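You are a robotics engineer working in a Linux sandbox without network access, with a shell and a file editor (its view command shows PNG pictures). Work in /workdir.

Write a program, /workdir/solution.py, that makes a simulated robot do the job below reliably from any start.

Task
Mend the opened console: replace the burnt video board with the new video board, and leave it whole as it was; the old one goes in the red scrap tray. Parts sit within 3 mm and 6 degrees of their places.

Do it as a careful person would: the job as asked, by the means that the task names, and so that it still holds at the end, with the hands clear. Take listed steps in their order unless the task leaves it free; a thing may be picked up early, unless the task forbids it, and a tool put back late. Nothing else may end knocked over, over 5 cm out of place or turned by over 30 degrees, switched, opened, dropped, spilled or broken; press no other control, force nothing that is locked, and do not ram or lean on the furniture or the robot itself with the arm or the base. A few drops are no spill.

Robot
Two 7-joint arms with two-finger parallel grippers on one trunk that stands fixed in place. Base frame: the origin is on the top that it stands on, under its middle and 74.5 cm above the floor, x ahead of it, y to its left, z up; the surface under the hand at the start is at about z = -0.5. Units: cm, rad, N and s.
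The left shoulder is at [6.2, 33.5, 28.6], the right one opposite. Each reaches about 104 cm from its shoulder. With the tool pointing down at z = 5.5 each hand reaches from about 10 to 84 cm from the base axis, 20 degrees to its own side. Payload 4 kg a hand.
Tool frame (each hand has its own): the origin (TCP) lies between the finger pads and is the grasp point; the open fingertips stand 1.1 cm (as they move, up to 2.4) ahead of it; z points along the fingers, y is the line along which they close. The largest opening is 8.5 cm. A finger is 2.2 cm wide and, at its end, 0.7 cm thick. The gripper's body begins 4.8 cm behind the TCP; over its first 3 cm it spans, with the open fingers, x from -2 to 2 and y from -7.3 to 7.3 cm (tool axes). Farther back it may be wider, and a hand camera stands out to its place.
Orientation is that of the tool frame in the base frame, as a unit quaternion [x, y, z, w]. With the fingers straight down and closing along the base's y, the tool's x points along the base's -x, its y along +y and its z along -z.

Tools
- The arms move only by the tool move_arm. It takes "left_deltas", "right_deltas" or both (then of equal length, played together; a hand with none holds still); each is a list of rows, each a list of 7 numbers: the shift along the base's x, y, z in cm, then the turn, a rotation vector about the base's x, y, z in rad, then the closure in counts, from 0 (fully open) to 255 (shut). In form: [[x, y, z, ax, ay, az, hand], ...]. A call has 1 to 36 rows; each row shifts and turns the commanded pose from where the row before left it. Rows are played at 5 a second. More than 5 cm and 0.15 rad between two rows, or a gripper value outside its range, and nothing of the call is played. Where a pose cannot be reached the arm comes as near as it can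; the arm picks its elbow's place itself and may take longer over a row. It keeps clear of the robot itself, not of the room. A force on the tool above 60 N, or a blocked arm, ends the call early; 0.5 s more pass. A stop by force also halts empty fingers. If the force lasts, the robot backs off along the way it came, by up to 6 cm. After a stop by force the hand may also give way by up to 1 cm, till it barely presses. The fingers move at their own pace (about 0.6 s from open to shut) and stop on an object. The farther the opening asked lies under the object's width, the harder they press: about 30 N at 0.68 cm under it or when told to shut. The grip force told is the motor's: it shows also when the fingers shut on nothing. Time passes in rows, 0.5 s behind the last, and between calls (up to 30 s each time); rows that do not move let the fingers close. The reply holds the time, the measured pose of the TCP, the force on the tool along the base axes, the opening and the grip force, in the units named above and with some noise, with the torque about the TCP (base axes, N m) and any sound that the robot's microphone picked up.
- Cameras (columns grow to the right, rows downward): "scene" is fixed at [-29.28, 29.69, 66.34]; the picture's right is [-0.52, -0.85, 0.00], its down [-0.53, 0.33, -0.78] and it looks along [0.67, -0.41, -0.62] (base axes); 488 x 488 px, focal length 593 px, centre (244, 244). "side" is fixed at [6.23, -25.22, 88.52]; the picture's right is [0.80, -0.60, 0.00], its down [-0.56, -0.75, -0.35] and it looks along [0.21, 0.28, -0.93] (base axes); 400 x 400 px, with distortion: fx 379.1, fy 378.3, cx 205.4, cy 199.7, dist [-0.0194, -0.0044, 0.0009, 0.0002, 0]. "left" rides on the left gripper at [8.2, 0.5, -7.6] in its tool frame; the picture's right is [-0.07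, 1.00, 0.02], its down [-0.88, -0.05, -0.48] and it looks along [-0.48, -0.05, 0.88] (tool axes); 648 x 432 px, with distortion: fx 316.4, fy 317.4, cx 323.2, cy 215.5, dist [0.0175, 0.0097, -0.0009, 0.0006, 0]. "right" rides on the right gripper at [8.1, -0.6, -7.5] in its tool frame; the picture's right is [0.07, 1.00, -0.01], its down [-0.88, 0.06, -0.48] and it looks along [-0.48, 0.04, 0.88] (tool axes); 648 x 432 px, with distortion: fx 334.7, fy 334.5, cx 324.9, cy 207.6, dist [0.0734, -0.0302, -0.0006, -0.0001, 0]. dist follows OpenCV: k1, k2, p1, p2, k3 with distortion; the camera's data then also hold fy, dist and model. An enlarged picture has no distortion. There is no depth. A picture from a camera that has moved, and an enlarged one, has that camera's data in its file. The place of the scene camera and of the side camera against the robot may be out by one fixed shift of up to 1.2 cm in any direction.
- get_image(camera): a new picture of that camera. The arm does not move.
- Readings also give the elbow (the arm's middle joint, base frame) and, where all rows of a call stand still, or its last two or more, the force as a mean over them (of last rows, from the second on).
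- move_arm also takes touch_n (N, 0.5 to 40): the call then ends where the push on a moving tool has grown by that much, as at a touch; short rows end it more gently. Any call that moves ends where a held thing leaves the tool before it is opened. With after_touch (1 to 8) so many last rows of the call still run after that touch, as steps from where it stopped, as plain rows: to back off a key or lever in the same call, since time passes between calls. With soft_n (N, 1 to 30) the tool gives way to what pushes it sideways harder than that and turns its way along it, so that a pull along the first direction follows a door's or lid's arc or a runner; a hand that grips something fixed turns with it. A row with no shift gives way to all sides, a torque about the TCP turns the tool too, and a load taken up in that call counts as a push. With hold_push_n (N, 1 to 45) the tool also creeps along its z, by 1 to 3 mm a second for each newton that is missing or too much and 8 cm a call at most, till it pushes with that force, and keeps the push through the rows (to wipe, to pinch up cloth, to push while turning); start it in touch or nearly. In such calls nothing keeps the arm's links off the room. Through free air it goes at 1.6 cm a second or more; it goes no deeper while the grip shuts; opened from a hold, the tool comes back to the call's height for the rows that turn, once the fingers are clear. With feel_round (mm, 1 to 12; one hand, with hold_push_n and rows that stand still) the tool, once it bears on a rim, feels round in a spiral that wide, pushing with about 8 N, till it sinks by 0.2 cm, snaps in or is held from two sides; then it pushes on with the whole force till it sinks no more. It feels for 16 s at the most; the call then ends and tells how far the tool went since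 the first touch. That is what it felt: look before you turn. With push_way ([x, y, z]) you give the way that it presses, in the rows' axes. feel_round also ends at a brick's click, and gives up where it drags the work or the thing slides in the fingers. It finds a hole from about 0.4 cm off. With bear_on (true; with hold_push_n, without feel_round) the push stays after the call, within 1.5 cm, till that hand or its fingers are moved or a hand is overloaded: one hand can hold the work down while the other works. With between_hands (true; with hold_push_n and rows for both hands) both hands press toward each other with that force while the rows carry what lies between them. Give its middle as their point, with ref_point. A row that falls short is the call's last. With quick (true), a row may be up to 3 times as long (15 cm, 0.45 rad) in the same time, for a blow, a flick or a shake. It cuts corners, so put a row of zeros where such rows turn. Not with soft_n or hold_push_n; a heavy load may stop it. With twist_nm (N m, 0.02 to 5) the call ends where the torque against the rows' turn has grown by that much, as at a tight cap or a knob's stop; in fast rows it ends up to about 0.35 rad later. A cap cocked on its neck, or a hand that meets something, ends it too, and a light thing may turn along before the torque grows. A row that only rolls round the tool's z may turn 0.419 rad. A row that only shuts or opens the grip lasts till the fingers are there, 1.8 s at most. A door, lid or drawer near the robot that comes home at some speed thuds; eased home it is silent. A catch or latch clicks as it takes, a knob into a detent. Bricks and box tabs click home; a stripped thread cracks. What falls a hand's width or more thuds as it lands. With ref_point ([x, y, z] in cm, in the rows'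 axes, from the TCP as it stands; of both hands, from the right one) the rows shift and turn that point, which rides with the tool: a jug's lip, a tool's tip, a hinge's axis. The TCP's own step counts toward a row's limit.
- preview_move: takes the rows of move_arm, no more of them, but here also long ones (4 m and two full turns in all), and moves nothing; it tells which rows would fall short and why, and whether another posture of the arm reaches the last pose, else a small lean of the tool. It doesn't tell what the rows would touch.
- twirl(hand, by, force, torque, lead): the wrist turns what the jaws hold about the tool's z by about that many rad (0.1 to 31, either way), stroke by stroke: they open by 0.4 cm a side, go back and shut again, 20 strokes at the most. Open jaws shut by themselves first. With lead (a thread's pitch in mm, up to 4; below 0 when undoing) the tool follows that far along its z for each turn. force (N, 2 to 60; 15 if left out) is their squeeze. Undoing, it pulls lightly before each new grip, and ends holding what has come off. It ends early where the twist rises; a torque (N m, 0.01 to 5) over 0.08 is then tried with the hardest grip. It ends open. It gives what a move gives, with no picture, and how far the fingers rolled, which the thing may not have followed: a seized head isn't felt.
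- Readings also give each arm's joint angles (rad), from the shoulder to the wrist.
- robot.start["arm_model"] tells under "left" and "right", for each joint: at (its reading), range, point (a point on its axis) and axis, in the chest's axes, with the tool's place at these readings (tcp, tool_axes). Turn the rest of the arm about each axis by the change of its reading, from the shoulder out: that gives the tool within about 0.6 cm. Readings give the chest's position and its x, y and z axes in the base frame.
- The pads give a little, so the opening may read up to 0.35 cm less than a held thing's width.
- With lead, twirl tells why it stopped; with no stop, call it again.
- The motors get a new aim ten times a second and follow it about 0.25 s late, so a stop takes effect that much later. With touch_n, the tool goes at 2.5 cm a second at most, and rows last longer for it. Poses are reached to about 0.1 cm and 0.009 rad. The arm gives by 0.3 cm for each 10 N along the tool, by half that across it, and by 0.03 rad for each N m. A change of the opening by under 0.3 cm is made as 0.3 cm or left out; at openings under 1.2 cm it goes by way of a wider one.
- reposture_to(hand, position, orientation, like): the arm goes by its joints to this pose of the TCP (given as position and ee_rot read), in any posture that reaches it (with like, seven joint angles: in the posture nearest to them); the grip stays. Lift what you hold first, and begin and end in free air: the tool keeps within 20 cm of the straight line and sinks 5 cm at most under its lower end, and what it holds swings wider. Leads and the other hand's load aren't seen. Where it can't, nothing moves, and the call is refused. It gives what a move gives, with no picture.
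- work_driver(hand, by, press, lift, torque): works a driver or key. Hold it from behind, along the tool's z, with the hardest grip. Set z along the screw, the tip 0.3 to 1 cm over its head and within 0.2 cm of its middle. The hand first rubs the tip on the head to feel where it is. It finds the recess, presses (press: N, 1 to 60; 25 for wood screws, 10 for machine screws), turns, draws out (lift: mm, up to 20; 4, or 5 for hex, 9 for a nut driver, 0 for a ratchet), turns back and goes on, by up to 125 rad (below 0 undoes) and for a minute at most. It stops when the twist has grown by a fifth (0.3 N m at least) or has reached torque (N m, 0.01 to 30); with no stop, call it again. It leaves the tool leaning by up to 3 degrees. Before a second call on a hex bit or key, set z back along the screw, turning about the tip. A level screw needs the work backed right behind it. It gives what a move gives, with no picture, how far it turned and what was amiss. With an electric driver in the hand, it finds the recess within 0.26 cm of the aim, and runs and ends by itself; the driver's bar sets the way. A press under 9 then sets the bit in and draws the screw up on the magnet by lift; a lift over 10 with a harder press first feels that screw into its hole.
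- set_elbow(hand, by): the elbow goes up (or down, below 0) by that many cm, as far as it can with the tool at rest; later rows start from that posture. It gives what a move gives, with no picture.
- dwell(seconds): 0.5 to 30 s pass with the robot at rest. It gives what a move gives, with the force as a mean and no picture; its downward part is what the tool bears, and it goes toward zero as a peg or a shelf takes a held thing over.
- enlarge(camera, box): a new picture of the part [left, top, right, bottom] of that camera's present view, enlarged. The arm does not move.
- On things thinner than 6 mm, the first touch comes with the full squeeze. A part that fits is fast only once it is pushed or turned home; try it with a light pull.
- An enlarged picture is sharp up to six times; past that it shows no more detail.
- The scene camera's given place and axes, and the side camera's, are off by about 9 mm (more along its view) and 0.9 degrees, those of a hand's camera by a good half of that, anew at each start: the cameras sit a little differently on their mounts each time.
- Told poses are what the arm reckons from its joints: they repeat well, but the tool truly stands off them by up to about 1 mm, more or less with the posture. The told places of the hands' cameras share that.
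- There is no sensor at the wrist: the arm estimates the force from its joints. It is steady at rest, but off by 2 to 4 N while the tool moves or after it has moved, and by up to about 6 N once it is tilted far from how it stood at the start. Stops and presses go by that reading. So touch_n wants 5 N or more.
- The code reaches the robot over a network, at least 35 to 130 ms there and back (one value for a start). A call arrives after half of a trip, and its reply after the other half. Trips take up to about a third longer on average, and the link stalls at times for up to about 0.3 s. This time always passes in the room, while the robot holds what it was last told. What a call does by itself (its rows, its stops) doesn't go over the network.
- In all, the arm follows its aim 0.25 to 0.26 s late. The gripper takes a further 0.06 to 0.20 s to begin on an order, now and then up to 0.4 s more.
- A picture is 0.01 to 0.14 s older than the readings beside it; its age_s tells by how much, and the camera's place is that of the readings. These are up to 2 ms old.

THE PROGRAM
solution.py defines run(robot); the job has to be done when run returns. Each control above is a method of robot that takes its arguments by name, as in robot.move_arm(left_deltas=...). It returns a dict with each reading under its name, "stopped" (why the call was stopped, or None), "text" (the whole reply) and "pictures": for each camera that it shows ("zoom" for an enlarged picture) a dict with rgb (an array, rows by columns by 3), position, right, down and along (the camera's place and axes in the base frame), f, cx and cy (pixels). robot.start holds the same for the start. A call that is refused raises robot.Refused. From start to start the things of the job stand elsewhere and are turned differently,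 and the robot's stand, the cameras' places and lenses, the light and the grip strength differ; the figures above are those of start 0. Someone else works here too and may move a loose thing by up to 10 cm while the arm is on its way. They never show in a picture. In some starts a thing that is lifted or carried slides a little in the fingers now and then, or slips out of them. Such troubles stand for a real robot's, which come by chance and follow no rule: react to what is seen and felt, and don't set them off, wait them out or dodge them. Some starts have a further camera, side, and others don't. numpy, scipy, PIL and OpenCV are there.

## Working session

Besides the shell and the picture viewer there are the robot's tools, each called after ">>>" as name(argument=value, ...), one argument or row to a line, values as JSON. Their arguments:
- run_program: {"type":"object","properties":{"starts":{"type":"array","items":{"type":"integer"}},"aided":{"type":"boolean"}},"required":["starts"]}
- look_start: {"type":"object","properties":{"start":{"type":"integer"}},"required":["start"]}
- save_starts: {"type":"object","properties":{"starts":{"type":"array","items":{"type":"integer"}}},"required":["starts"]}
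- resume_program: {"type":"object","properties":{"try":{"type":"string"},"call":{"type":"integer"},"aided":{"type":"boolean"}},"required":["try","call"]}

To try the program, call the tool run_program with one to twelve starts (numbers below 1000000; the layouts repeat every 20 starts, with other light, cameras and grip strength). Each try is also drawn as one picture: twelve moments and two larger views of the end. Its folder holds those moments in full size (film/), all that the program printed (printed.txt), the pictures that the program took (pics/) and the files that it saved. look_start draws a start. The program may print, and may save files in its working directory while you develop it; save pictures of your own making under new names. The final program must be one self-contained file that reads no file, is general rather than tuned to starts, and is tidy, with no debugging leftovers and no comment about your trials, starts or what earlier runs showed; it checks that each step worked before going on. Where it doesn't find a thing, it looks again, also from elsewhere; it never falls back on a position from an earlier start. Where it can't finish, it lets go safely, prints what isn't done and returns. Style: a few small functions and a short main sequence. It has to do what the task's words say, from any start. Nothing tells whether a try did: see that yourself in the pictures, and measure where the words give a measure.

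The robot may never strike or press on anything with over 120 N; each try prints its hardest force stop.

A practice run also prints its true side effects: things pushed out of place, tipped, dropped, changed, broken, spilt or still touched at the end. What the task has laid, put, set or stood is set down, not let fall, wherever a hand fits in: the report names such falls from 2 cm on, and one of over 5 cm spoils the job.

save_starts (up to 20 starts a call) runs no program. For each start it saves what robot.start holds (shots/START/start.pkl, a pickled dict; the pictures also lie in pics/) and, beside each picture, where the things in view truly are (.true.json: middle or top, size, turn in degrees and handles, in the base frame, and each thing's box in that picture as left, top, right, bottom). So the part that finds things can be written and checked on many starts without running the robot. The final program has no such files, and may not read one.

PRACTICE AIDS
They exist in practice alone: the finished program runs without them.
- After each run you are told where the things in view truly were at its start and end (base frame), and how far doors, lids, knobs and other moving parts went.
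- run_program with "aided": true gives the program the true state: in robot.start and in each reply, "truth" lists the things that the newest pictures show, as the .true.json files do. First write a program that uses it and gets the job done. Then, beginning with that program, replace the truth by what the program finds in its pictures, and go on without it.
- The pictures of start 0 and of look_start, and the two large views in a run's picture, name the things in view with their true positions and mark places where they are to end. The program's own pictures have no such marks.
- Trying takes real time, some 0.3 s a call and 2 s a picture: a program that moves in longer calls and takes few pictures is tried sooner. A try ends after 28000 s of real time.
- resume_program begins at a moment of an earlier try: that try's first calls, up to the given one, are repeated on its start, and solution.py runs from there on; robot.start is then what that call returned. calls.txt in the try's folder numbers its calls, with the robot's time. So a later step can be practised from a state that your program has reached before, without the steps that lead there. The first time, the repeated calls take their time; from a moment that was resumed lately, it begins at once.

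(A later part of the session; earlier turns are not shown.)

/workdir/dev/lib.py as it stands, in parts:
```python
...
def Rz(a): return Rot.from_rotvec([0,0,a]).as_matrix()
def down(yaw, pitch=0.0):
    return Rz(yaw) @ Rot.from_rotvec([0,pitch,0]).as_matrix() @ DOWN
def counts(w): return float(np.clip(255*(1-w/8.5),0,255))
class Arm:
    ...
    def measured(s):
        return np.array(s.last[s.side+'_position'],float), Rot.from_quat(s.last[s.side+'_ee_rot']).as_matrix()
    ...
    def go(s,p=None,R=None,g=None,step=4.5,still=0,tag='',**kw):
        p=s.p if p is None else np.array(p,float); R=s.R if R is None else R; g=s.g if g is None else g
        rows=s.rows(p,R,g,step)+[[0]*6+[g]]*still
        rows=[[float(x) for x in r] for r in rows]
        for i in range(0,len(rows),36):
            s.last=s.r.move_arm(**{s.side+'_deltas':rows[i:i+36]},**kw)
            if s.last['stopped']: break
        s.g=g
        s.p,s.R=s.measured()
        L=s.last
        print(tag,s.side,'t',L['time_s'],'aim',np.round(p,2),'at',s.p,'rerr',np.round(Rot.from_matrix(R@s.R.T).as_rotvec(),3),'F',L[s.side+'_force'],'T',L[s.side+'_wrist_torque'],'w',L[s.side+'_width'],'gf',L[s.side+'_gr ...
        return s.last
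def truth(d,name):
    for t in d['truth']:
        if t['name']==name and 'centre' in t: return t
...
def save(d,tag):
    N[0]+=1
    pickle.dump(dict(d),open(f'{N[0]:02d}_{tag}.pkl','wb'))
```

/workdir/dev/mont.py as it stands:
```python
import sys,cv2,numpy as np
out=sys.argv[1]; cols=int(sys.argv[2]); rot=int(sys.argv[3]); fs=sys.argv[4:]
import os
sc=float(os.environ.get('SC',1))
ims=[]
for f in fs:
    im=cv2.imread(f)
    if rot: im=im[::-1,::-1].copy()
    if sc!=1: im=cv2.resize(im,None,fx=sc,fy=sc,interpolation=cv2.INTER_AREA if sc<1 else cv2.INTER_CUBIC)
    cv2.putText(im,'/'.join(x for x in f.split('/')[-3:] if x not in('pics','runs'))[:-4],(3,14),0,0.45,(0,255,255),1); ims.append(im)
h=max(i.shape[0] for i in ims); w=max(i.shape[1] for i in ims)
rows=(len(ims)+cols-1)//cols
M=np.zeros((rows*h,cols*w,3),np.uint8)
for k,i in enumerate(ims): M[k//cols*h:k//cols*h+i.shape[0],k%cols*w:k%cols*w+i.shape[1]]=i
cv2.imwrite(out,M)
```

View /tmp/a.png

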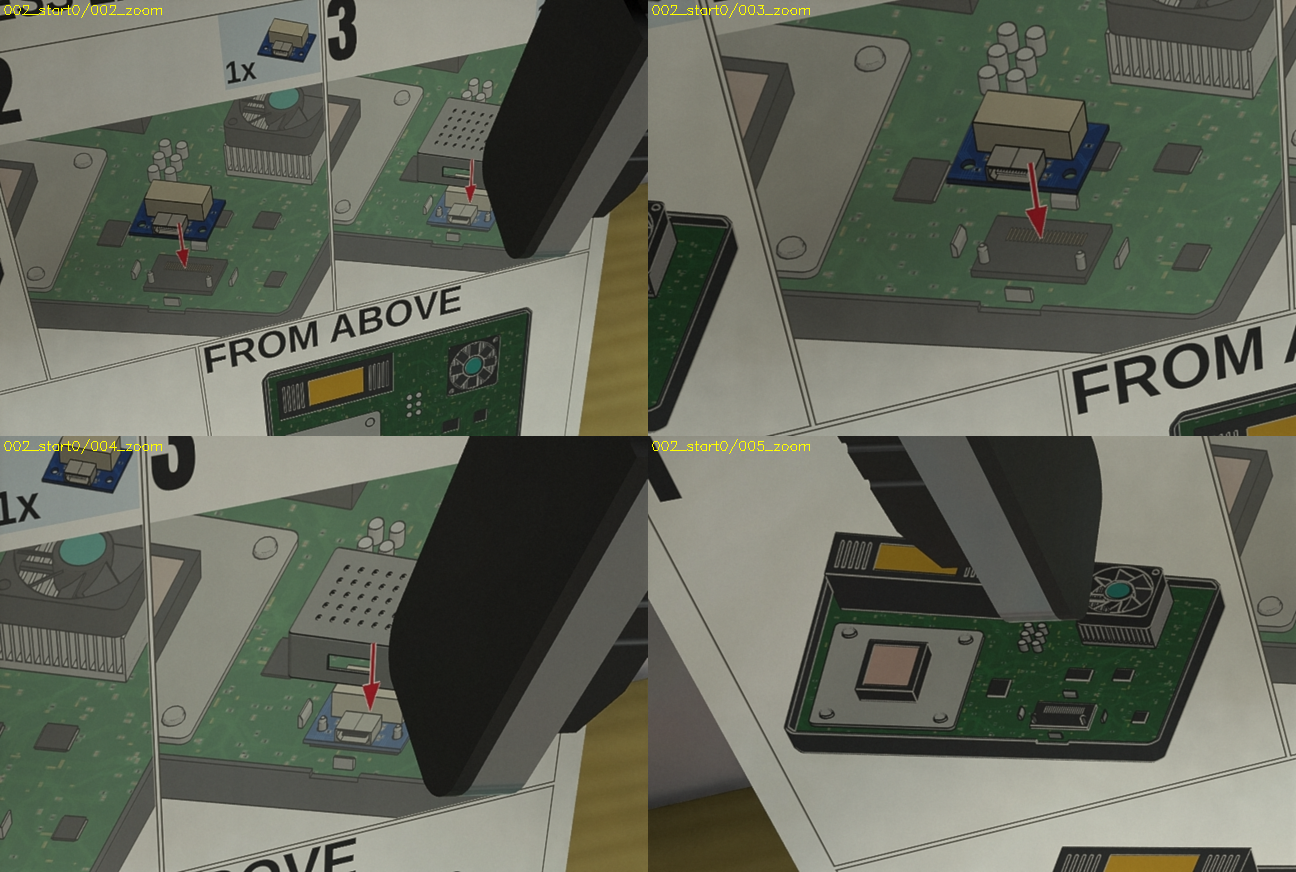

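View /tmp/b.png

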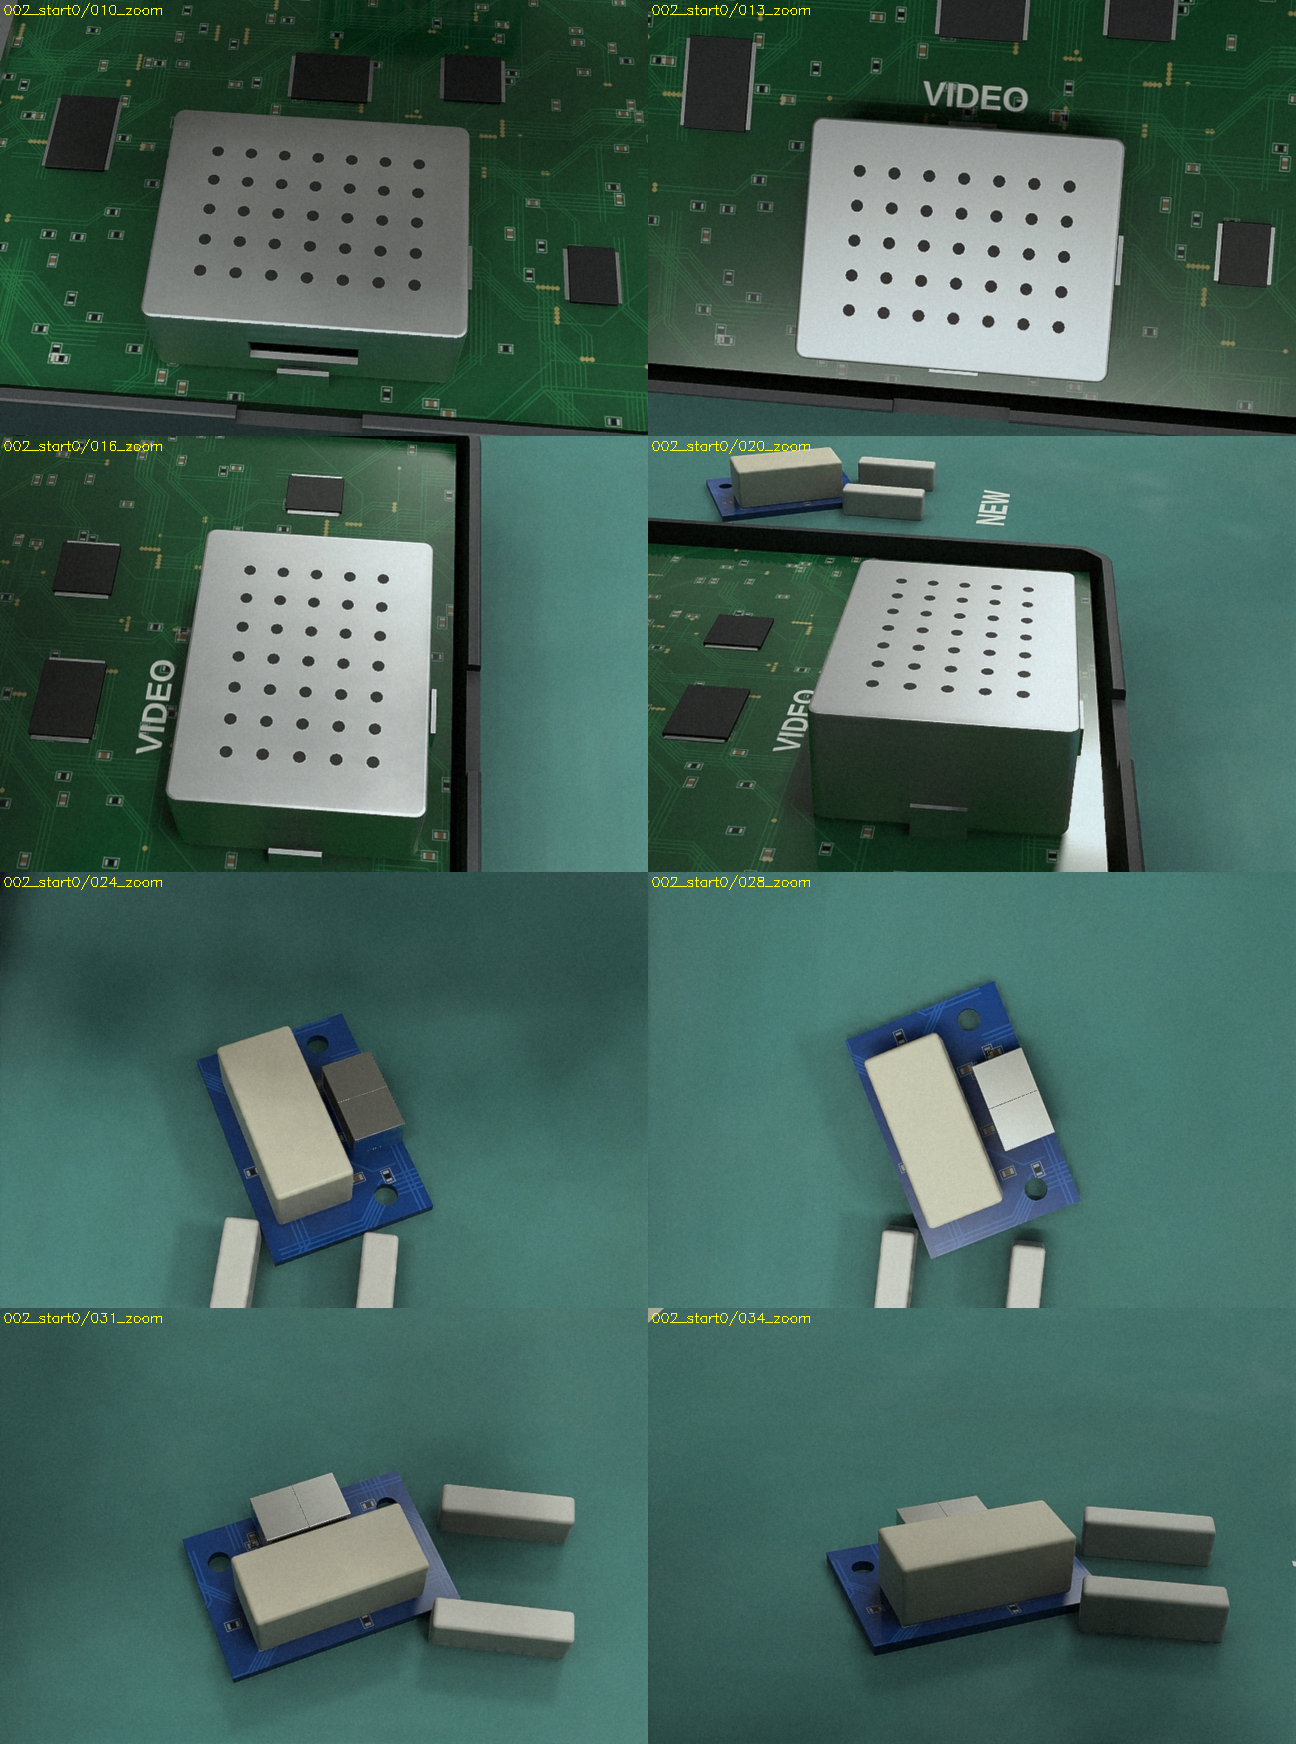

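>>> save_starts(
  starts=[20,21,22,23,24,25,26,27,28,29,30,31,32,33,34,35,36,37,38,39],
)

```text
shots/20: start.pkl, pics/000_scene.true.json, pics/000_right.true.json, pics/000_left.true.json, pics/000_side.true.json
shots/21: start.pkl, pics/000_scene.true.json, pics/000_right.true.json, pics/000_left.true.json, pics/000_side.true.json
shots/22: start.pkl, pics/000_scene.true.json, pics/000_right.true.json, pics/000_left.true.json, pics/000_side.true.json
shots/23: start.pkl, pics/000_scene.true.json, pics/000_right.true.json, pics/000_left.true.json, pics/000_side.true.json
shots/24: start.pkl, pics/000_scene.true.json, pics/000_right.true.json, pics/000_left.true.json, pics/000_side.true.json
shots/25: start.pkl, pics/000_scene.true.json, pics/000_right.true.json, pics/000_left.true.json, pics/000_side.true.json
shots/26: start.pkl, pics/000_scene.true.json, pics/000_right.true.json, pics/000_left.true.json, pics/000_side.true.json
shots/27: start.pkl, pics/000_scene.true.json, pics/000_right.true.json, pics/000_left.true.json, pics/000_side.true.json
shots/28: start.pkl, pics/000_scene.true.json, pics/000_right.true.json, pics/000_left.true.json, pics/000_side.true.json
shots/29: start.pkl, pics/000_scene.true.json, pics/000_right.true.json, pics/000_left.true.json, pics/000_side.true.json
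shots/30: start.pkl, pics/000_scene.true.json, pics/000_right.true.json, pics/000_left.true.json, pics/000_side.true.json
shots/31: start.pkl, pics/000_scene.true.json, pics/000_right.true.json, pics/000_left.true.json, pics/000_side.true.json
shots/32: start.pkl, pics/000_scene.true.json, pics/000_right.true.json, pics/000_left.true.json, pics/000_side.true.json
shots/33: start.pkl, pics/000_scene.true.json, pics/000_right.true.json, pics/000_left.true.json, pics/000_side.true.json
shots/34: start.pkl, pics/000_scene.true.json, pics/000_right.true.json, pics/000_left.true.json, pics/000_side.true.json
shots/35: start.pkl, pics/000_scene.true.json, pics/000_right.true.json, pics/000_left.true.json, pics/000_side.true.json
shots/36: start.pkl, pics/000_scene.true.json, pics/000_right.true.json, pics/000_left.true.json, pics/000_side.true.json
shots/37: start.pkl, pics/000_scene.true.json, pics/000_right.true.json, pics/000_left.true.json, pics/000_side.true.json
shots/38: start.pkl, pics/000_scene.true.json, pics/000_right.true.json, pics/000_left.true.json, pics/000_side.true.json
shots/39: start.pkl, pics/000_scene.true.json, pics/000_right.true.json, pics/000_left.true.json, pics/000_side.true.json
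```

>>> save_starts(
  starts=[40,41,42,43,44,45,46,47,48,49,50,51,52,53,54,55,56,57,58,59],
)

```text
shots/40: start.pkl, pics/000_scene.true.json, pics/000_right.true.json, pics/000_left.true.json, pics/000_side.true.json
shots/41: start.pkl, pics/000_scene.true.json, pics/000_right.true.json, pics/000_left.true.json, pics/000_side.true.json
shots/42: start.pkl, pics/000_scene.true.json, pics/000_right.true.json, pics/000_left.true.json, pics/000_side.true.json
shots/43: start.pkl, pics/000_scene.true.json, pics/000_right.true.json, pics/000_left.true.json, pics/000_side.true.json
shots/44: start.pkl, pics/000_scene.true.json, pics/000_right.true.json, pics/000_left.true.json, pics/000_side.true.json
shots/45: start.pkl, pics/000_scene.true.json, pics/000_right.true.json, pics/000_left.true.json, pics/000_side.true.json
shots/46: start.pkl, pics/000_scene.true.json, pics/000_right.true.json, pics/000_left.true.json, pics/000_side.true.json
shots/47: start.pkl, pics/000_scene.true.json, pics/000_right.true.json, pics/000_left.true.json, pics/000_side.true.json
shots/48: start.pkl, pics/000_scene.true.json, pics/000_right.true.json, pics/000_left.true.json, pics/000_side.true.json
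shots/49: start.pkl, pics/000_scene.true.json, pics/000_right.true.json, pics/000_left.true.json, pics/000_side.true.json
shots/50: start.pkl, pics/000_scene.true.json, pics/000_right.true.json, pics/000_left.true.json, pics/000_side.true.json
shots/51: start.pkl, pics/000_scene.true.json, pics/000_right.true.json, pics/000_left.true.json, pics/000_side.true.json
shots/52: start.pkl, pics/000_scene.true.json, pics/000_right.true.json, pics/000_left.true.json, pics/000_side.true.json
shots/53: start.pkl, pics/000_scene.true.json, pics/000_right.true.json, pics/000_left.true.json, pics/000_side.true.json
shots/54: start.pkl, pics/000_scene.true.json, pics/000_right.true.json, pics/000_left.true.json, pics/000_side.true.json
shots/55: start.pkl, pics/000_scene.true.json, pics/000_right.true.json, pics/000_left.true.json, pics/000_side.true.json
shots/56: start.pkl, pics/000_scene.true.json, pics/000_right.true.json, pics/000_left.true.json, pics/000_side.true.json
shots/57: start.pkl, pics/000_scene.true.json, pics/000_right.true.json, pics/000_left.true.json, pics/000_side.true.json
shots/58: start.pkl, pics/000_scene.true.json, pics/000_right.true.json, pics/000_left.true.json, pics/000_side.true.json
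shots/59: start.pkl, pics/000_scene.true.json, pics/000_right.true.json, pics/000_left.true.json, pics/000_side.true.json
```

```bash
cd /workdir && cat > dev/dist.py <<'E'
import json,pickle,glob,numpy as np,os
def tr(s):
    T={}
    for f in glob.glob(f'shots/{s}/pics/*.true.json'):
        for t in json.load(open(f))['things']:
            if 'centre' in t: T[t['name']]=t
    return T
if __name__=='__main__':
  for s in sorted(map(int,os.listdir('shots')),key=lambda s:(s%20,s)):
    d=pickle.load(open(f'shots/{s}/start.pkl','rb')); T=tr(s)
    b=T.get('new video board',dict(centre=0,yaw=0,tilt=0));c=T['steel shield can'];t=T['red scrap tray']
    print(s,'side' in d['pictures'],'nb',b['centre'],b['yaw'],b['tilt'],'can',c['centre'],c['yaw'],T['opened console']['size'][0],'tray',t['centre'][:2],d['arm_model']['left']['point'][0][1], set(T)-set(tr(0)) or '')
E
python3 dev/dist.py
```

```text
0 True nb [34.1, -19.4, 0.9] 41.0 0 can [24.6, -7.9, 2.8] -75.0 23.4 tray [23.5, 19.2] 33.0 
20 True nb [34.0, -19.4, 0.9] 41.0 0 can [24.6, -7.9, 2.8] -75.0 23.4 tray [23.5, 19.2] 33.0 
40 True nb [34.0, -19.4, 0.9] 41.0 0 can [24.6, -7.9, 2.8] -75.0 23.4 tray [23.5, 19.2] 33.0 
1 True nb [41.5, -25.7, 0.8] 135.0 0 can [30.3, -10.5, 3.0] -102.0 26.6 tray [40.7, 15.1] 33.0 
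21 True nb [41.5, -25.7, 0.8] 135.0 0 can [30.3, -10.5, 3.0] -102.0 26.6 tray [40.7, 15.1] 33.0 
41 True nb [41.5, -25.7, 0.8] 135.0 0 can [30.3, -10.5, 3.0] -102.0 26.6 tray [40.7, 15.1] 33.0 
2 True nb [37.4, -20.5, 0.9] -120.0 17 can [31.4, -6.5, 2.5] -88.0 25.1 tray [38.2, 20.7] 33.0 
22 True nb [37.3, -20.5, 0.9] -119.0 17 can [31.4, -6.5, 2.5] -88.0 25.1 tray [38.2, 20.7] 33.0 
42 True nb [37.4, -20.5, 0.9] -119.0 17 can [31.4, -6.5, 2.5] -88.0 25.1 tray [38.2, 20.7] 33.0 
3 True nb [38.8, -16.0, 0.8] 86.0 0 can [31.9, -3.8, 2.9] -93.0 25.5 tray [42.7, 24.2] 33.0 
23 True nb [38.8, -16.0, 0.8] 86.0 0 can [31.9, -3.8, 2.9] -93.0 25.5 tray [42.7, 24.2] 33.0 
43 True nb [38.8, -16.0, 0.8] 86.0 0 can [31.9, -3.8, 2.9] -93.0 25.5 tray [42.7, 24.2] 33.0 
4 True nb [47.3, -13.0, 1.5] -143.0 0 can [31.3, 1.2, 3.7] -78.0 26.6 tray [32.9, 29.3] 33.0 
24 True nb [47.3, -13.0, 1.5] -143.0 0 can [31.3, 1.2, 3.7] -78.0 26.6 tray [32.9, 29.3] 33.0 
44 True nb [47.3, -13.0, 1.5] -143.0 0 can [31.3, 1.2, 3.7] -78.0 26.6 tray [32.9, 29.3] 33.0 
5 True nb [38.2, -23.8, 2.1] -11.0 0 can [34.6, -8.5, 3.5] -81.0 26.2 tray [40.7, 21.0] 33.0 
25 True nb [38.2, -23.8, 2.1] -11.0 0 can [34.6, -8.5, 3.5] -81.0 26.2 tray [40.7, 21.0] 33.0 
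45 True nb [38.2, -23.8, 2.1] -11.0 0 can [34.6, -8.5, 3.5] -81.0 26.2 tray [40.7, 21.0] 33.0 
6 True nb [42.0, -20.0, 1.1] 146.0 0 can [30.4, -4.0, 3.3] -104.0 26.5 tray [41.3, 20.9] 33.0 
26 True nb [42.0, -20.0, 1.1] 146.0 0 can [30.4, -4.0, 3.3] -104.0 26.5 tray [41.3, 20.9] 33.0 
46 True nb [42.0, -20.0, 1.1] 146.0 0 can [30.4, -4.0, 3.3] -104.0 26.5 tray [41.3, 20.9] 33.0 
7 True nb [44.0, -17.8, 1.3] -16.0 0 can [32.9, -5.8, 3.4] -94.0 26.2 tray [42.0, 19.4] 33.0 
27 True nb [44.0, -17.8, 1.3] -16.0 0 can [32.9, -5.8, 3.4] -94.0 26.2 tray [42.0, 19.4] 33.0 
47 True nb [44.0, -17.8, 1.3] -16.0 0 can [32.9, -5.8, 3.4] -94.0 26.2 tray [42.0, 19.4] 33.0 
8 True nb [44.0, -24.7, 1.2] -39.0 0 can [32.4, -9.2, 3.1] -101.0 23.5 tray [37.8, 17.0] 33.0 
28 True nb [44.0, -24.7, 1.2] -39.0 0 can [32.4, -9.2, 3.1] -101.0 23.5 tray [37.8, 17.0] 33.0 
48 True nb [44.0, -24.7, 1.2] -39.0 0 can [32.4, -9.2, 3.1] -101.0 23.5 tray [37.8, 17.0] 33.0 
9 True nb [41.1, -23.7, 0.9] 121.0 0 can [25.9, -9.1, 3.0] -74.0 25.8 tray [25.5, 19.8] 33.0 
29 True nb [41.1, -23.7, 0.9] 121.0 0 can [25.9, -9.1, 3.0] -74.0 25.8 tray [25.5, 19.8] 33.0 
49 True nb [41.1, -23.7, 0.9] 121.0 0 can [25.9, -9.1, 3.0] -74.0 25.8 tray [25.5, 19.8] 33.0 
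10 True nb [45.0, -9.5, 1.4] -89.0 0 can [33.4, -1.4, 3.4] -75.0 25.0 tray [34.3, 26.9] 33.0 
30 True nb [45.0, -9.5, 1.4] -89.0 0 can [33.4, -1.4, 3.4] -75.0 25.0 tray [34.3, 26.9] 33.0 
50 True nb [45.0, -9.5, 1.4] -89.0 0 can [33.4, -1.4, 3.4] -75.0 25.0 tray [34.3, 26.9] 33.0 
11 True nb [35.3, 1.8, 2.2] -54.0 0 can [47.5, 8.3, 3.5] -164.0 26.4 tray [73.6, 10.2] 33.0 
31 True nb [35.3, 1.8, 2.2] -54.0 0 can [47.5, 8.3, 3.5] -164.0 26.4 tray [73.6, 10.2] 33.0 Traceback (most recent call last):
  File "/workdir/dev/dist.py", line 11, in <module>
    b=T.get('new video board',dict(centre=0,yaw=0,tilt=0));c=T['steel shield can'];t=T['red scrap tray']
                                                                                     ~^^^^^^^^^^^^^^^^^^
KeyError: 'red scrap tray'
```

```bash
cd /workdir && python3 - <<'E'
import re
s=open('dev/lib.py').read()
s=s.replace("if not l.startswith(('left_','right_','chest','time_s'))","if not l.startswith(('left_','right_','chest','time_s','left joints','right joints'))")
s+='''
def tip(w): return 1.1+np.sqrt(5.75**2-(w/2-0.55)**2)-4.4
def camproj(pic,P):
    d=np.array(P)-pic['position']; z=d@pic['along']
    return pic['cx']+pic['f']*(d@pic['right'])/z, pic['cy']+pic['f']*(d@pic['down'])/z, z
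def zoom(A,P,half,tag):
    st=A.r.start; 
    if not hasattr(A,'mount'):
        d=A.r.get_image(camera=A.side); pic=d['pictures'][A.side]; p=np.array(d[A.side+'_position']); R=Rot.from_quat(d[A.side+'_ee_rot']).as_matrix()
        A.mount=dict(pic); A.mount['position']=R.T@(pic['position']-p)
        for k in('right','down','along'): A.mount[k]=R.T@pic[k]
    u,v,z=camproj(A.mount,A.R.T@(np.array(P)-A.p))
    h=max(36,A.mount['f']*half/z); w=1.5*h
    u=np.clip(u,w,648-w); v=np.clip(v,h,432-h)
    d=A.r.enlarge(camera=A.side,box=[int(u-w),int(v-h),int(u+w),int(v+h)]); save(d,tag); return d
def view(A,c,yaw,pitch,dist,half,tag):
    R=down(yaw,pitch); look=R@np.array([-0.48,0,0.88])
    A.go(np.array(c)-look*dist-R@np.array([8.1,0,-7.5]),R,still=2)
    return zoom(A,c,half,tag)
'''
open('dev/lib.py','w').write(s)
E
cat > dev/e2.py <<'E'
def run(robot):
    st=robot.start
    can=truth(st,'steel shield can'); nb=truth(st,'new video board'); tray=truth(st,'red scrap tray')
    A=Arm(robot,'right')
    c=np.array(can['centre']); yaw=np.radians(can['yaw']+90); top=can['foot_top_z'][1]; mat=nb['foot_top_z'][0]
    fw=Rz(yaw)[:,0]; lf=Rz(yaw)[:,1]
    ct=np.array([c[0],c[1],top])
    park=c-fw*8
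    # tip lengths
    for g in (255,170,90,0):
        A.go([park[0],park[1],mat+3.2],down(yaw),g,still=4)
        A.go(A.p-[0,0,3],step=0.1,touch_n=6,tag='tip%d'%g)
        A.go(A.p+[0,0,1.5])
    A.go(A.p+[0,0,8])
    for dy,pitch in ((0,0),(0,0.5),(-1.2,0),(1.0,0)): view(A,ct,yaw+dy,pitch,16,3,'can')
    W=can['size'][0]
    A.go(ct+[0,0,4],down(yaw),counts(W+1.6),still=2)
    A.go(ct+[0,0,tip(W)-1.1],down(yaw),step=1,still=2)
    zoom(A,ct,3,'canpre')
    A.go(g=255,still=4,tag='grip')
    zoom(A,ct,3,'cangrip')
    for i in range(8):
        A.go(A.p+[0,0,0.2],step=0.1,still=2,tag='pull')
    A.go(A.p+[0,0,4],down(yaw),step=1)
    d=zoom(A,A.p-[0,0,1],3,'canheld'); print(d['truth'])
    save(robot.get_image(camera='right'),'full')
    A.go([park[0],park[1],A.p[2]],down(yaw))
    A.go([park[0],park[1],mat+2+tip(W)-1.1+0.6],down(yaw))
    A.go(A.p-[0,0,1.5],step=0.1,touch_n=6,tag='set')
    A.go(g=counts(W+1.6),still=3)
    A.go(A.p+[0,0,8])
    for dy,pitch in ((0,0),(0,0.5),(-1.5,0),(0,-0.4)): d=view(A,c,yaw+dy,pitch,17,2.5,'old')
    print(d['truth'])
E
cat dev/lib.py dev/e2.py > solution.py
```

```text
(no output)
```

>>> run_program(
  starts=[0],
  aided=true,
)

```text
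start 0: the program crashed; ended at 28 s after 15 calls; force stops 0; side effects: none; picture: runs/005_start0/film.png
truly, at the start (base frame, cm): new video board middle [34.1, -19.4, 0.9], turned 41.0 degrees; steel shield can middle [24.6, -7.9, 2.8], turned -75.0 degrees; red scrap tray top [23.5, 19.2, 0.7], turned -81.0 degrees; video board leaflet middle [52.1, 6.6, 12.7], turned -77.0 degrees; opened console middle [28.7, -1.9, 2.5], turned -75.0 degrees; teal job board middle [26.6, -5.2, 0.2], turned -77.0 degrees; red scrap tray middle [23.5, 19.2, 1.5], turned 99.0 degrees
truly, at the end (base frame, cm): new video board middle [34.1, -19.4, 0.9], turned 41.0 degrees; steel shield can middle [24.6, -7.9, 2.8], turned -75.0 degrees; red scrap tray top [23.5, 19.2, 0.7], turned -81.0 degrees; teal job board middle [26.6, -5.2, 0.2], turned -77.0 degrees; opened console middle [28.7, -1.9, 2.5], turned -75.0 degrees; red scrap tray middle [23.5, 19.2, 1.5], turned 99.0 degrees; video board leaflet middle [52.1, 6.6, 12.7], turned -77.0 degrees
opped in row 15 (right hand): the force on the tool changed by as much as was asked; the commanded pose now lies on the row's line, as far along as the tool got ["stopped in row 15 (right hand): the force on the tool changed by as much as was asked; the commanded pose now lies on the row's line, as far along as the tool got"]
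 right t 17.7 aim [16.91 -9.99  3.75] at [16.89 -9.94  3.71] rerr [-0.003  0.004  0.002] F [0.3, 0.0, 0.0] T [-0.01, 0.21, -0.01] w 5.48 gf 0.0 j7 1.281 stop None []
 right t 19.3 aim [16.87 -9.97  3.4 ] at [16.84 -9.97  3.45] rerr [0.    0.    0.001] F [-0.8, 0.4, 1.6] T [0.06, 0.04, 0.07] w 8.48 gf 0.0 j7 1.262 stop None []
tip0 right t 24.7 aim [16.84 -9.97  0.45] at [ 16.86 -10.02   1.34] rerr [ 0.    -0.002  0.   ] F [-1.4, -0.7, 2.3] T [0.04, -0.01, 0.1] w 8.51 gf 0.0 j7 1.117 stop stopped in row 24 (right hand): the force on the tool changed by as much as was asked; the commanded pose now lies on the row's line, as far along as the tool got ["stopped in row 24 (right hand): the force on the tool changed by as much as was asked; the commanded pose now lies on the row's line, as far along as the tool got"]
 right t 25.4 aim [ 16.86 -10.02   2.84] at [ 16.88 -10.     2.85] rerr [-0.     0.002 -0.   ] F [0.3, 0.5, 0.8] T [-0.03, 0.2, 0.03] w 8.48 gf 0.1 j7 1.215 stop None []
 right t 26.5 aim [ 16.88 -10.    10.85] at [16.94 -9.97 10.82] rerr [-0.002  0.002  0.   ] F [0.2, -0.7, 0.7] T [0.12, 0.15, -0.07] w 8.48 gf 0.1 j7 1.627 stop None []
 right t 27.8 aim [25.01 -7.79 10.38] at [25.01 -7.81 10.37] rerr [0.    0.    0.001] F [2.6, -0.2, 0.1] T [-0.03, 0.49, -0.03] w 8.48 gf 0.1 j7 1.805 stop None []
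Traceback (most recent call last):
  File "solution.py", line 71, in run
    for dy,pitch in ((0,0),(0,0.5),(-1.2,0),(1.0,0)): view(A,ct,yaw+dy,pitch,16,3,'can')
                                                      ~~~~^^^^^^^^^^^^^^^^^^^^^^^^^^^^^^
  File "solution.py", line 56, in view
    return zoom(A,c,half,tag)
  File "solution.py", line 46, in zoom
    d=A.r.get_image(camera=A.side); pic=d['pictures'][A.side]; p=np.array(d[A.side+'_position']); R=Rot.from_quat(d[A.side+'_ee_rot']).as_matrix()
                                                                          ~^^^^^^^^^^^^^^^^^^^^
KeyError: 'right_position'
```

```bash
cd /workdir && grep tip runs/005_start0/printed.txt | cut -c1-220; python3 -c "
import pickle
for f in ['01_full','02_zoom']:
  d=pickle.load(open('runs/002_start0/%s.pkl'%f,'rb')); print({k:v for k,v in d.items() if k not in ('pictures','truth')})"
python3 - <<'E'
s=open('dev/lib.py').read()
s=s.replace("p=np.array(d[A.side+'_position']); R=Rot.from_quat(d[A.side+'_ee_rot']).as_matrix()","p,R=A.measured()")
s=s.replace("int(v+h)]); save(d,tag)","int(v+h)]); d['pose']=A.measured(); save(d,tag)")
s=s.replace("'left joints','right joints'","'left joints','right joints','stopped'").replace("'stop',L['stopped']","'stop',(L['stopped'] or '')[:100]")
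open('dev/lib.py','w').write(s)
s=open('dev/e2.py').read()
s=s.replace("for g in (255,170,90,0):","for g in ():").replace("    A.go(A.p+[0,0,8])\n    for dy,pitch in ((0,0),(0,0.5),(-1.2","    for dy,pitch in ((0,0),(0,0.5),(-1.2")
open('dev/e2.py','w').write(s)
E
cat dev/lib.py dev/e2.py > solution.py
```

```text
tip255 right t 6.2 aim [16.87 -9.99  0.4 ] at [16.83 -9.95  2.63] rerr [ 0.    -0.002 -0.   ] F [0.8, 0.1, 1.7] T [-0.02, 0.3, -0.01] w 0.0 gf 24.5 j7 1.216 stop stopped in row 11 (right hand): the force on the tool chan
tip170 right t 11.1 aim [16.77 -9.99  0.41] at [ 16.8  -10.03   2.62] rerr [0. 0. 0.] F [1.4, -1.7, 2.6] T [0.2, 0.3, 0.14] w 2.81 gf 0.0 j7 1.227 stop stopped in row 10 (right hand): the force on the tool changed by as 
tip90 right t 17.0 aim [16.84 -9.98  0.47] at [16.91 -9.99  2.25] rerr [0. 0. 0.] F [1.5, -1.3, 2.5] T [0.03, 0.31, 0.08] w 5.48 gf 0.1 j7 1.201 stop stopped in row 15 (right hand): the force on the tool changed by as mu
tip0 right t 24.7 aim [16.84 -9.97  0.45] at [ 16.86 -10.02   1.34] rerr [ 0.    -0.002  0.   ] F [-1.4, -0.7, 2.3] T [0.04, -0.01, 0.1] w 8.51 gf 0.0 j7 1.117 stop stopped in row 24 (right hand): the force on the tool c
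{'stopped': None, 'text': 'taken', 'taken': ''}
{'stopped': None, 'text': '3.02 times; it has an f, cx and cy of its own', '3.02 times; it has an f, cx and cy of its own': ''}
```

>>> run_program(
  starts=[0],
  aided=true,
)

```text
start 0: the program ran to its end; ended at 50 s after 38 calls; force stops 0; side effects: vp case was pushed out of place; picture: runs/006_start0/film.png
truly, at the start (base frame, cm): new video board middle [34.1, -19.4, 0.9], turned 41.0 degrees; steel shield can middle [24.6, -7.9, 2.8], turned -75.0 degrees; red scrap tray top [23.5, 19.2, 0.7], turned -81.0 degrees; video board leaflet middle [52.1, 6.6, 12.7], turned -77.0 degrees; opened console middle [28.7, -1.9, 2.5], turned -75.0 degrees; teal job board middle [26.6, -5.2, 0.2], turned -77.0 degrees; red scrap tray middle [23.5, 19.2, 1.5], turned 99.0 degrees
truly, at the end (base frame, cm): new video board middle [34.1, -19.4, 0.9], turned 41.0 degrees; steel shield can middle [17.0, -9.8, 2.9], turned -75.0 degrees; red scrap tray top [23.5, 19.2, 0.7], turned -81.0 degrees; opened console middle [20.9, -3.9, 2.5], turned -74.0 degrees; teal job board middle [26.6, -5.2, 0.2], turned -77.0 degrees; red scrap tray middle [23.5, 19.2, 1.5], turned 99.0 degrees; video board leaflet middle [52.1, 6.6, 12.7], turned -77.0 degrees
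.7, -3.1, 32.0] T [-0.38, -0.2, 0.34] w 5.05 gf 29.5 j7 1.29 stop  []
set right t 34.9 aim [16.89 -9.82  2.99] at [16.89 -9.8   4.59] rerr [-0.007 -0.005  0.008] F [0.1, -0.9, 6.3] T [-0.03, -0.05, 0.09] w 5.05 gf 30.2 j7 1.293 stop stopped in row 3 (right hand): the force on the tool changed by as much as was asked; the commanded  ['heard: pop']
 right t 37.5 aim [16.89 -9.8   4.59] at [16.87 -9.83  4.61] rerr [-0.007  0.009  0.   ] F [0.8, 0.4, 2.3] T [-0.11, 0.11, 0.06] w 6.77 gf 0.1 j7 1.269 stop  []
 right t 38.9 aim [16.87 -9.83 12.61] at [16.87 -9.9  12.5 ] rerr [ 0.017 -0.022  0.002] F [0.7, 0.2, 1.7] T [-0.02, 0.13, 0.01] w 6.77 gf 0.1 j7 1.716 stop  []
 right t 41.0 aim [24.54 -7.92 10.26] at [24.49 -8.02 10.22] rerr [ 0.004  0.001 -0.001] F [2.1, -1.3, 1.1] T [0.09, 0.46, -0.04] w 6.77 gf 0.0 j7 1.803 stop  []
 right t 42.4 aim [28.   -6.99  9.38] at [26.87 -7.29  9.72] rerr [-0.045  0.162 -0.   ] F [-0.3, -1.7, 0.0] T [0.04, 0.06, -0.06] w 6.77 gf 0.0 j7 2.112 stop  ['right hand out of reach, approached as far as the arm can: row 4 (row 4: the arm would meet the other arm; short by 0.9 cm and 0.122 rad)']
 right t 45.6 aim [24.58 -7.84 10.26] at [24.52 -7.89 10.3 ] rerr [-0.003 -0.005  0.004] F [1.2, -0.3, -0.2] T [0.2, 0.24, -0.08] w 6.77 gf 0.2 j7 0.675 stop  []
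 right t 49.7 aim [21.74 -8.67  9.65] at [21.73 -8.48  9.66] rerr [ 0.002  0.005 -0.002] F [1.4, -0.9, 2.9] T [0.16, 0.47, 0.14] w 6.77 gf 0.1 j7 0.593 stop  []
[{'name': 'new video board', 'centre': [34.1, -19.4, 0.9], 'size': [4.1, 2.8, 1.3], 'yaw': 41.0, 'tilt': 0, 'foot_top_z': [0.2, 1.6]}, {'name': 'steel shield can', 'centre': [17.0, -9.8, 2.9], 'size': [5.1, 3.9, 2.0], 'yaw': -75.0, 'tilt': 0, 'foot_top_z': [2.0, 3.9]}, {'name': 'burnt video board', 'centre': [17.0, -9.9, 2.8], 'size': [4.1, 2.8, 1.3], 'yaw': -74.0, 'tilt': 0, 'foot_top_z': [2.1, 3.4]}, {'name': 'red scrap tray', 'top': [23.5, 19.2, 0.7], 'size': [11.1, 8.4], 'yaw': -81.0}, {'name': 'opened console', 'centre': [20.9, -3.9, 2.5], 'size': [23.4, 16.8, 4.6], 'yaw': -74.0, 'tilt': 0, 'foot_top_z': [0.2, 4.8]}, {'name': 'teal job board', 'centre': [26.6, -5.2, 0.2], 'size': [70.5, 32.7, 1.6], 'yaw': -77.0, 'tilt': 0, 'foot_top_z': [-0.5, 1.0]}, {'name': 'red scrap tray', 'centre': [23.5, 19.2, 1.5], 'size': [11.7, 9.0, 2.5], 'yaw': 99.0, 'tilt': 0, 'foot_top_z': [0.2, 2.7]}, {'name': 'video board leaflet', 'centre': [52.1, 6.6, 12.7], 'size': [42.0, 19.3, 26.5], 'yaw': -77.0, 'tilt': 0, 'foot_top_z': [-0.5, 26.0]}]
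```

```bash
cd /workdir && cut -c1-240 runs/006_start0/printed.txt | sed -n 5,22p; P=runs/006_start0/pics; ls $P | grep png | tr '\n' ' '; python3 dev/mont.py /tmp/a.png 2 1 $(ls $P/*zoom.png | sed -n 5,7p) $(ls $P/*right.png | tail -1)
```

```text
 right t 13.4 aim [24.6 -7.9  7.8] at [24.61 -7.96  7.77] rerr [-0.007  0.005  0.003] F [-0.7, -0.5, 0.8] T [0.07, -0.08, 0.09] w 6.73 gf 0.1 j7 1.737 stop  []
 right t 14.9 aim [24.6  -7.9   4.79] at [24.57 -7.86  4.78] rerr [ 0.002 -0.002 -0.005] F [0.3, 1.3, 0.7] T [-0.25, 0.08, 0.0] w 6.73 gf 0.1 j7 1.651 stop  []
grip right t 16.9 aim [24.57 -7.86  4.78] at [24.55 -7.81  4.8 ] rerr [-0.004 -0.003  0.002] F [-1.5, 2.5, 1.2] T [-0.28, 0.06, -0.06] w 5.05 gf 29.5 j7 1.653 stop  []
pull right t 18.5 aim [24.55 -7.81  5.  ] at [24.62 -7.84  4.82] rerr [-0.     0.    -0.004] F [0.8, 1.8, -2.2] T [-0.19, 0.21, 0.05] w 5.05 gf 29.9 j7 1.674 stop  []
pull right t 20.1 aim [24.62 -7.84  5.02] at [24.59 -7.82  4.94] rerr [ 0.003 -0.006  0.002] F [0.9, 1.9, -3.5] T [-0.23, 0.28, -0.02] w 5.05 gf 29.1 j7 1.688 stop  []
pull right t 21.6 aim [24.59 -7.82  5.14] at [24.55 -7.87  5.13] rerr [ 0.004 -0.001  0.002] F [0.5, -0.3, -8.1] T [-0.18, 0.36, -0.07] w 5.05 gf 30.0 j7 1.693 stop  []
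pull right t 23.2 aim [24.55 -7.87  5.33] at [24.63 -7.92  5.36] rerr [ 0.    -0.002 -0.002] F [0.5, 2.1, -9.9] T [-0.36, 0.3, -0.02] w 5.05 gf 29.3 j7 1.703 stop  []
pull right t 24.8 aim [24.63 -7.92  5.56] at [24.59 -7.9   5.58] rerr [0.002 0.    0.002] F [0.3, 0.0, -9.4] T [-0.39, 0.45, -0.12] w 5.05 gf 30.0 j7 1.71 stop  []
pull right t 26.3 aim [24.59 -7.9   5.78] at [24.62 -7.85  5.78] rerr [0.    0.    0.004] F [1.8, 1.2, -9.2] T [-0.44, 0.5, -0.18] w 5.05 gf 29.0 j7 1.712 stop  []
pull right t 27.9 aim [24.62 -7.85  5.98] at [24.61 -7.89  5.99] rerr [ 0.002  0.002 -0.   ] F [1.6, 1.4, -9.6] T [-0.5, 0.47, -0.17] w 5.05 gf 29.6 j7 1.719 stop  []
pull right t 29.4 aim [24.61 -7.89  6.19] at [24.61 -7.89  6.18] rerr [ 0.002 -0.002 -0.002] F [0.5, -0.2, -10.1] T [-0.54, 0.49, -0.22] w 5.05 gf 29.7 j7 1.726 stop  []
 right t 31.6 aim [24.61 -7.89 10.18] at [24.6  -7.87 10.54] rerr [ 0.004  0.001 -0.001] F [1.0, -2.0, -10.0] T [-0.25, 0.6, -0.05] w 5.08 gf 29.6 j7 1.833 stop  []
[{'name': 'new video board', 'centre': [34.1, -19.4, 0.9], 'size': [4.1, 2.8, 1.3], 'yaw': 41.0, 'tilt': 0, 'foot_top_z': [0.2, 1.6]}, {'name': 'steel shield can', 'centre': [24.5, -8.0, 8.4], 'size': [5.1, 3.9, 2.0], 'yaw': -74.0, 'tilt': 
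 right t 32.8 aim [16.87 -9.97 10.54] at [16.94 -9.95 10.56] rerr [-0.013  0.004 -0.003] F [0.7, -1.8, -6.3] T [0.02, 0.36, -0.04] w 5.08 gf 29.6 j7 1.646 stop  []
 right t 33.7 aim [16.87 -9.97  3.79] at [16.89 -9.82  4.49] rerr [-0.007  0.019 -0.009] F [-0.7, -3.1, 32.0] T [-0.38, -0.2, 0.34] w 5.05 gf 29.5 j7 1.29 stop  []
set right t 34.9 aim [16.89 -9.82  2.99] at [16.89 -9.8   4.59] rerr [-0.007 -0.005  0.008] F [0.1, -0.9, 6.3] T [-0.03, -0.05, 0.09] w 5.05 gf 30.2 j7 1.293 stop stopped in row 3 (right hand): the force on the tool changed by as much as wa
 right t 37.5 aim [16.89 -9.8   4.59] at [16.87 -9.83  4.61] rerr [-0.007  0.009  0.   ] F [0.8, 0.4, 2.3] T [-0.11, 0.11, 0.06] w 6.77 gf 0.1 j7 1.269 stop  []
 right t 38.9 aim [16.87 -9.83 12.61] at [16.87 -9.9  12.5 ] rerr [ 0.017 -0.022  0.002] F [0.7, 0.2, 1.7] T [-0.02, 0.13, 0.01] w 6.77 gf 0.1 j7 1.716 stop  []
000_left.png 000_right.png 000_scene.png 000_side.png 002_right.png 003_zoom.png 005_zoom.png 008_zoom.png 010_zoom.png 014_zoom.png 016_zoom.png 029_zoom.png 030_right.png 038_zoom.png 040_zoom.png 043_zoom.png 045_zoom.png 
```

View /tmp/a.png

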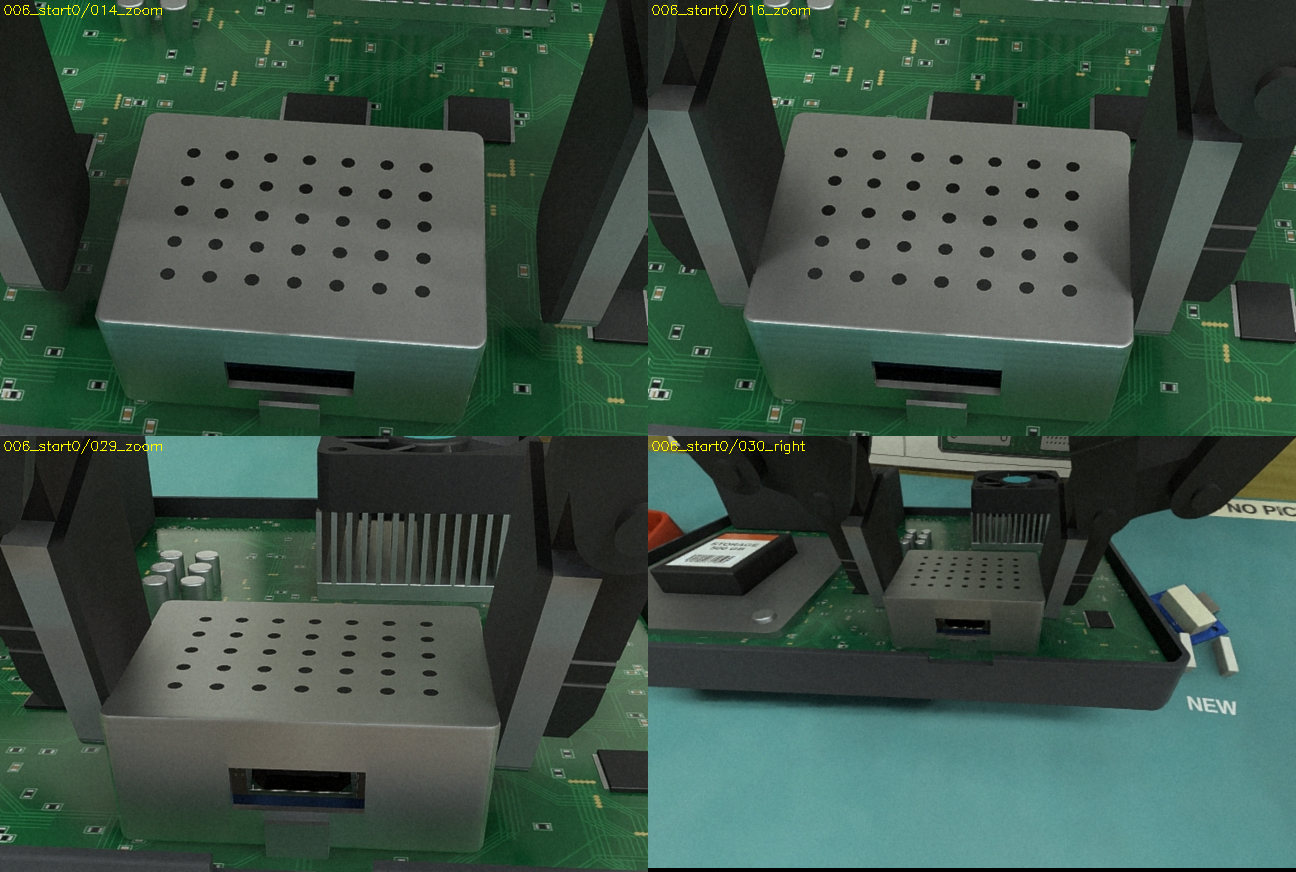

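```bash
cd /workdir && grep '^left_\(elbow\|joint\)' runs/002_start0/printed.txt; cat > dev/top.py <<'E'
import numpy as np,cv2,pickle,sys
sys.path.insert(0,'dev')
from dist import tr
def proj(pic,P):
    d=P-pic['position']; z=d@pic['along']; x=d@pic['right']/z; y=d@pic['down']/z
    if 'dist' in pic:
        k1,k2,p1,p2,k3=pic['dist']; r=x*x+y*y; f=1+k1*r+k2*r*r
        x,y=x*f+2*p1*x*y+p2*(r+2*x*x),y*f+p1*(r+2*y*y)+2*p2*x*y
        z=np.where(r>2.5,-1,z)
    u=pic['cx']+pic['f']*x; v=pic['cy']+pic.get('fy',pic['f'])*y
    return np.where(z>0,u,-9).astype('f4'),v.astype('f4')
if __name__=='__main__':
  ims=[]
  for s in (0,1,3,4,6,9,11,12,15,18):
    d=pickle.load(open(f'shots/{s}/start.pkl','rb'));T=tr(s)
    X,Y=np.meshgrid(np.arange(110,-20,-1/3),np.arange(85,-75,-1/3),indexing='ij')
    P=np.stack([X,Y,0*X+T['teal job board']['foot_top_z'][0]],-1)
    im=np.zeros(X.shape+(3,),np.uint8)
    for c in ('left','scene','side'):
        p=d['pictures'][c]; w=cv2.remap(p['rgb'],*proj(p,P),cv2.INTER_LINEAR); m=w.max(2)>0; im[m]=w[m]
    im=im[...,::-1].copy()
    for x in range(0,110,20): cv2.line(im,(0,(110-x)*3),(8,(110-x)*3),(0,255,255)); cv2.putText(im,str(x),(8,(110-x)*3),0,.35,(0,255,255))
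    for y in range(-60,81,20): cv2.line(im,((85-y)*3,0),((85-y)*3,400),(0,160,160)); cv2.putText(im,str(y),((85-y)*3,10),0,.35,(0,255,255))
    for y in(33,-33): cv2.circle(im,((85-y)*3,104*3),13,(0,0,255))
    cv2.putText(im,str(s),(440,380),0,.7,(0,255,255)); ims.append(im)
  ims+=[0*im]*2
  cv2.imwrite('/tmp/a.png',np.vstack([np.hstack(ims[i:i+4]) for i in(0,4,8)]))
E
python3 dev/top.py
```

```text
left_joint angles: [-1.084, 0.41, -1.71, 1.705, 0.415, 1.499, 2.484]
left_elbow: [12.5, 47.91, 67.41]
```

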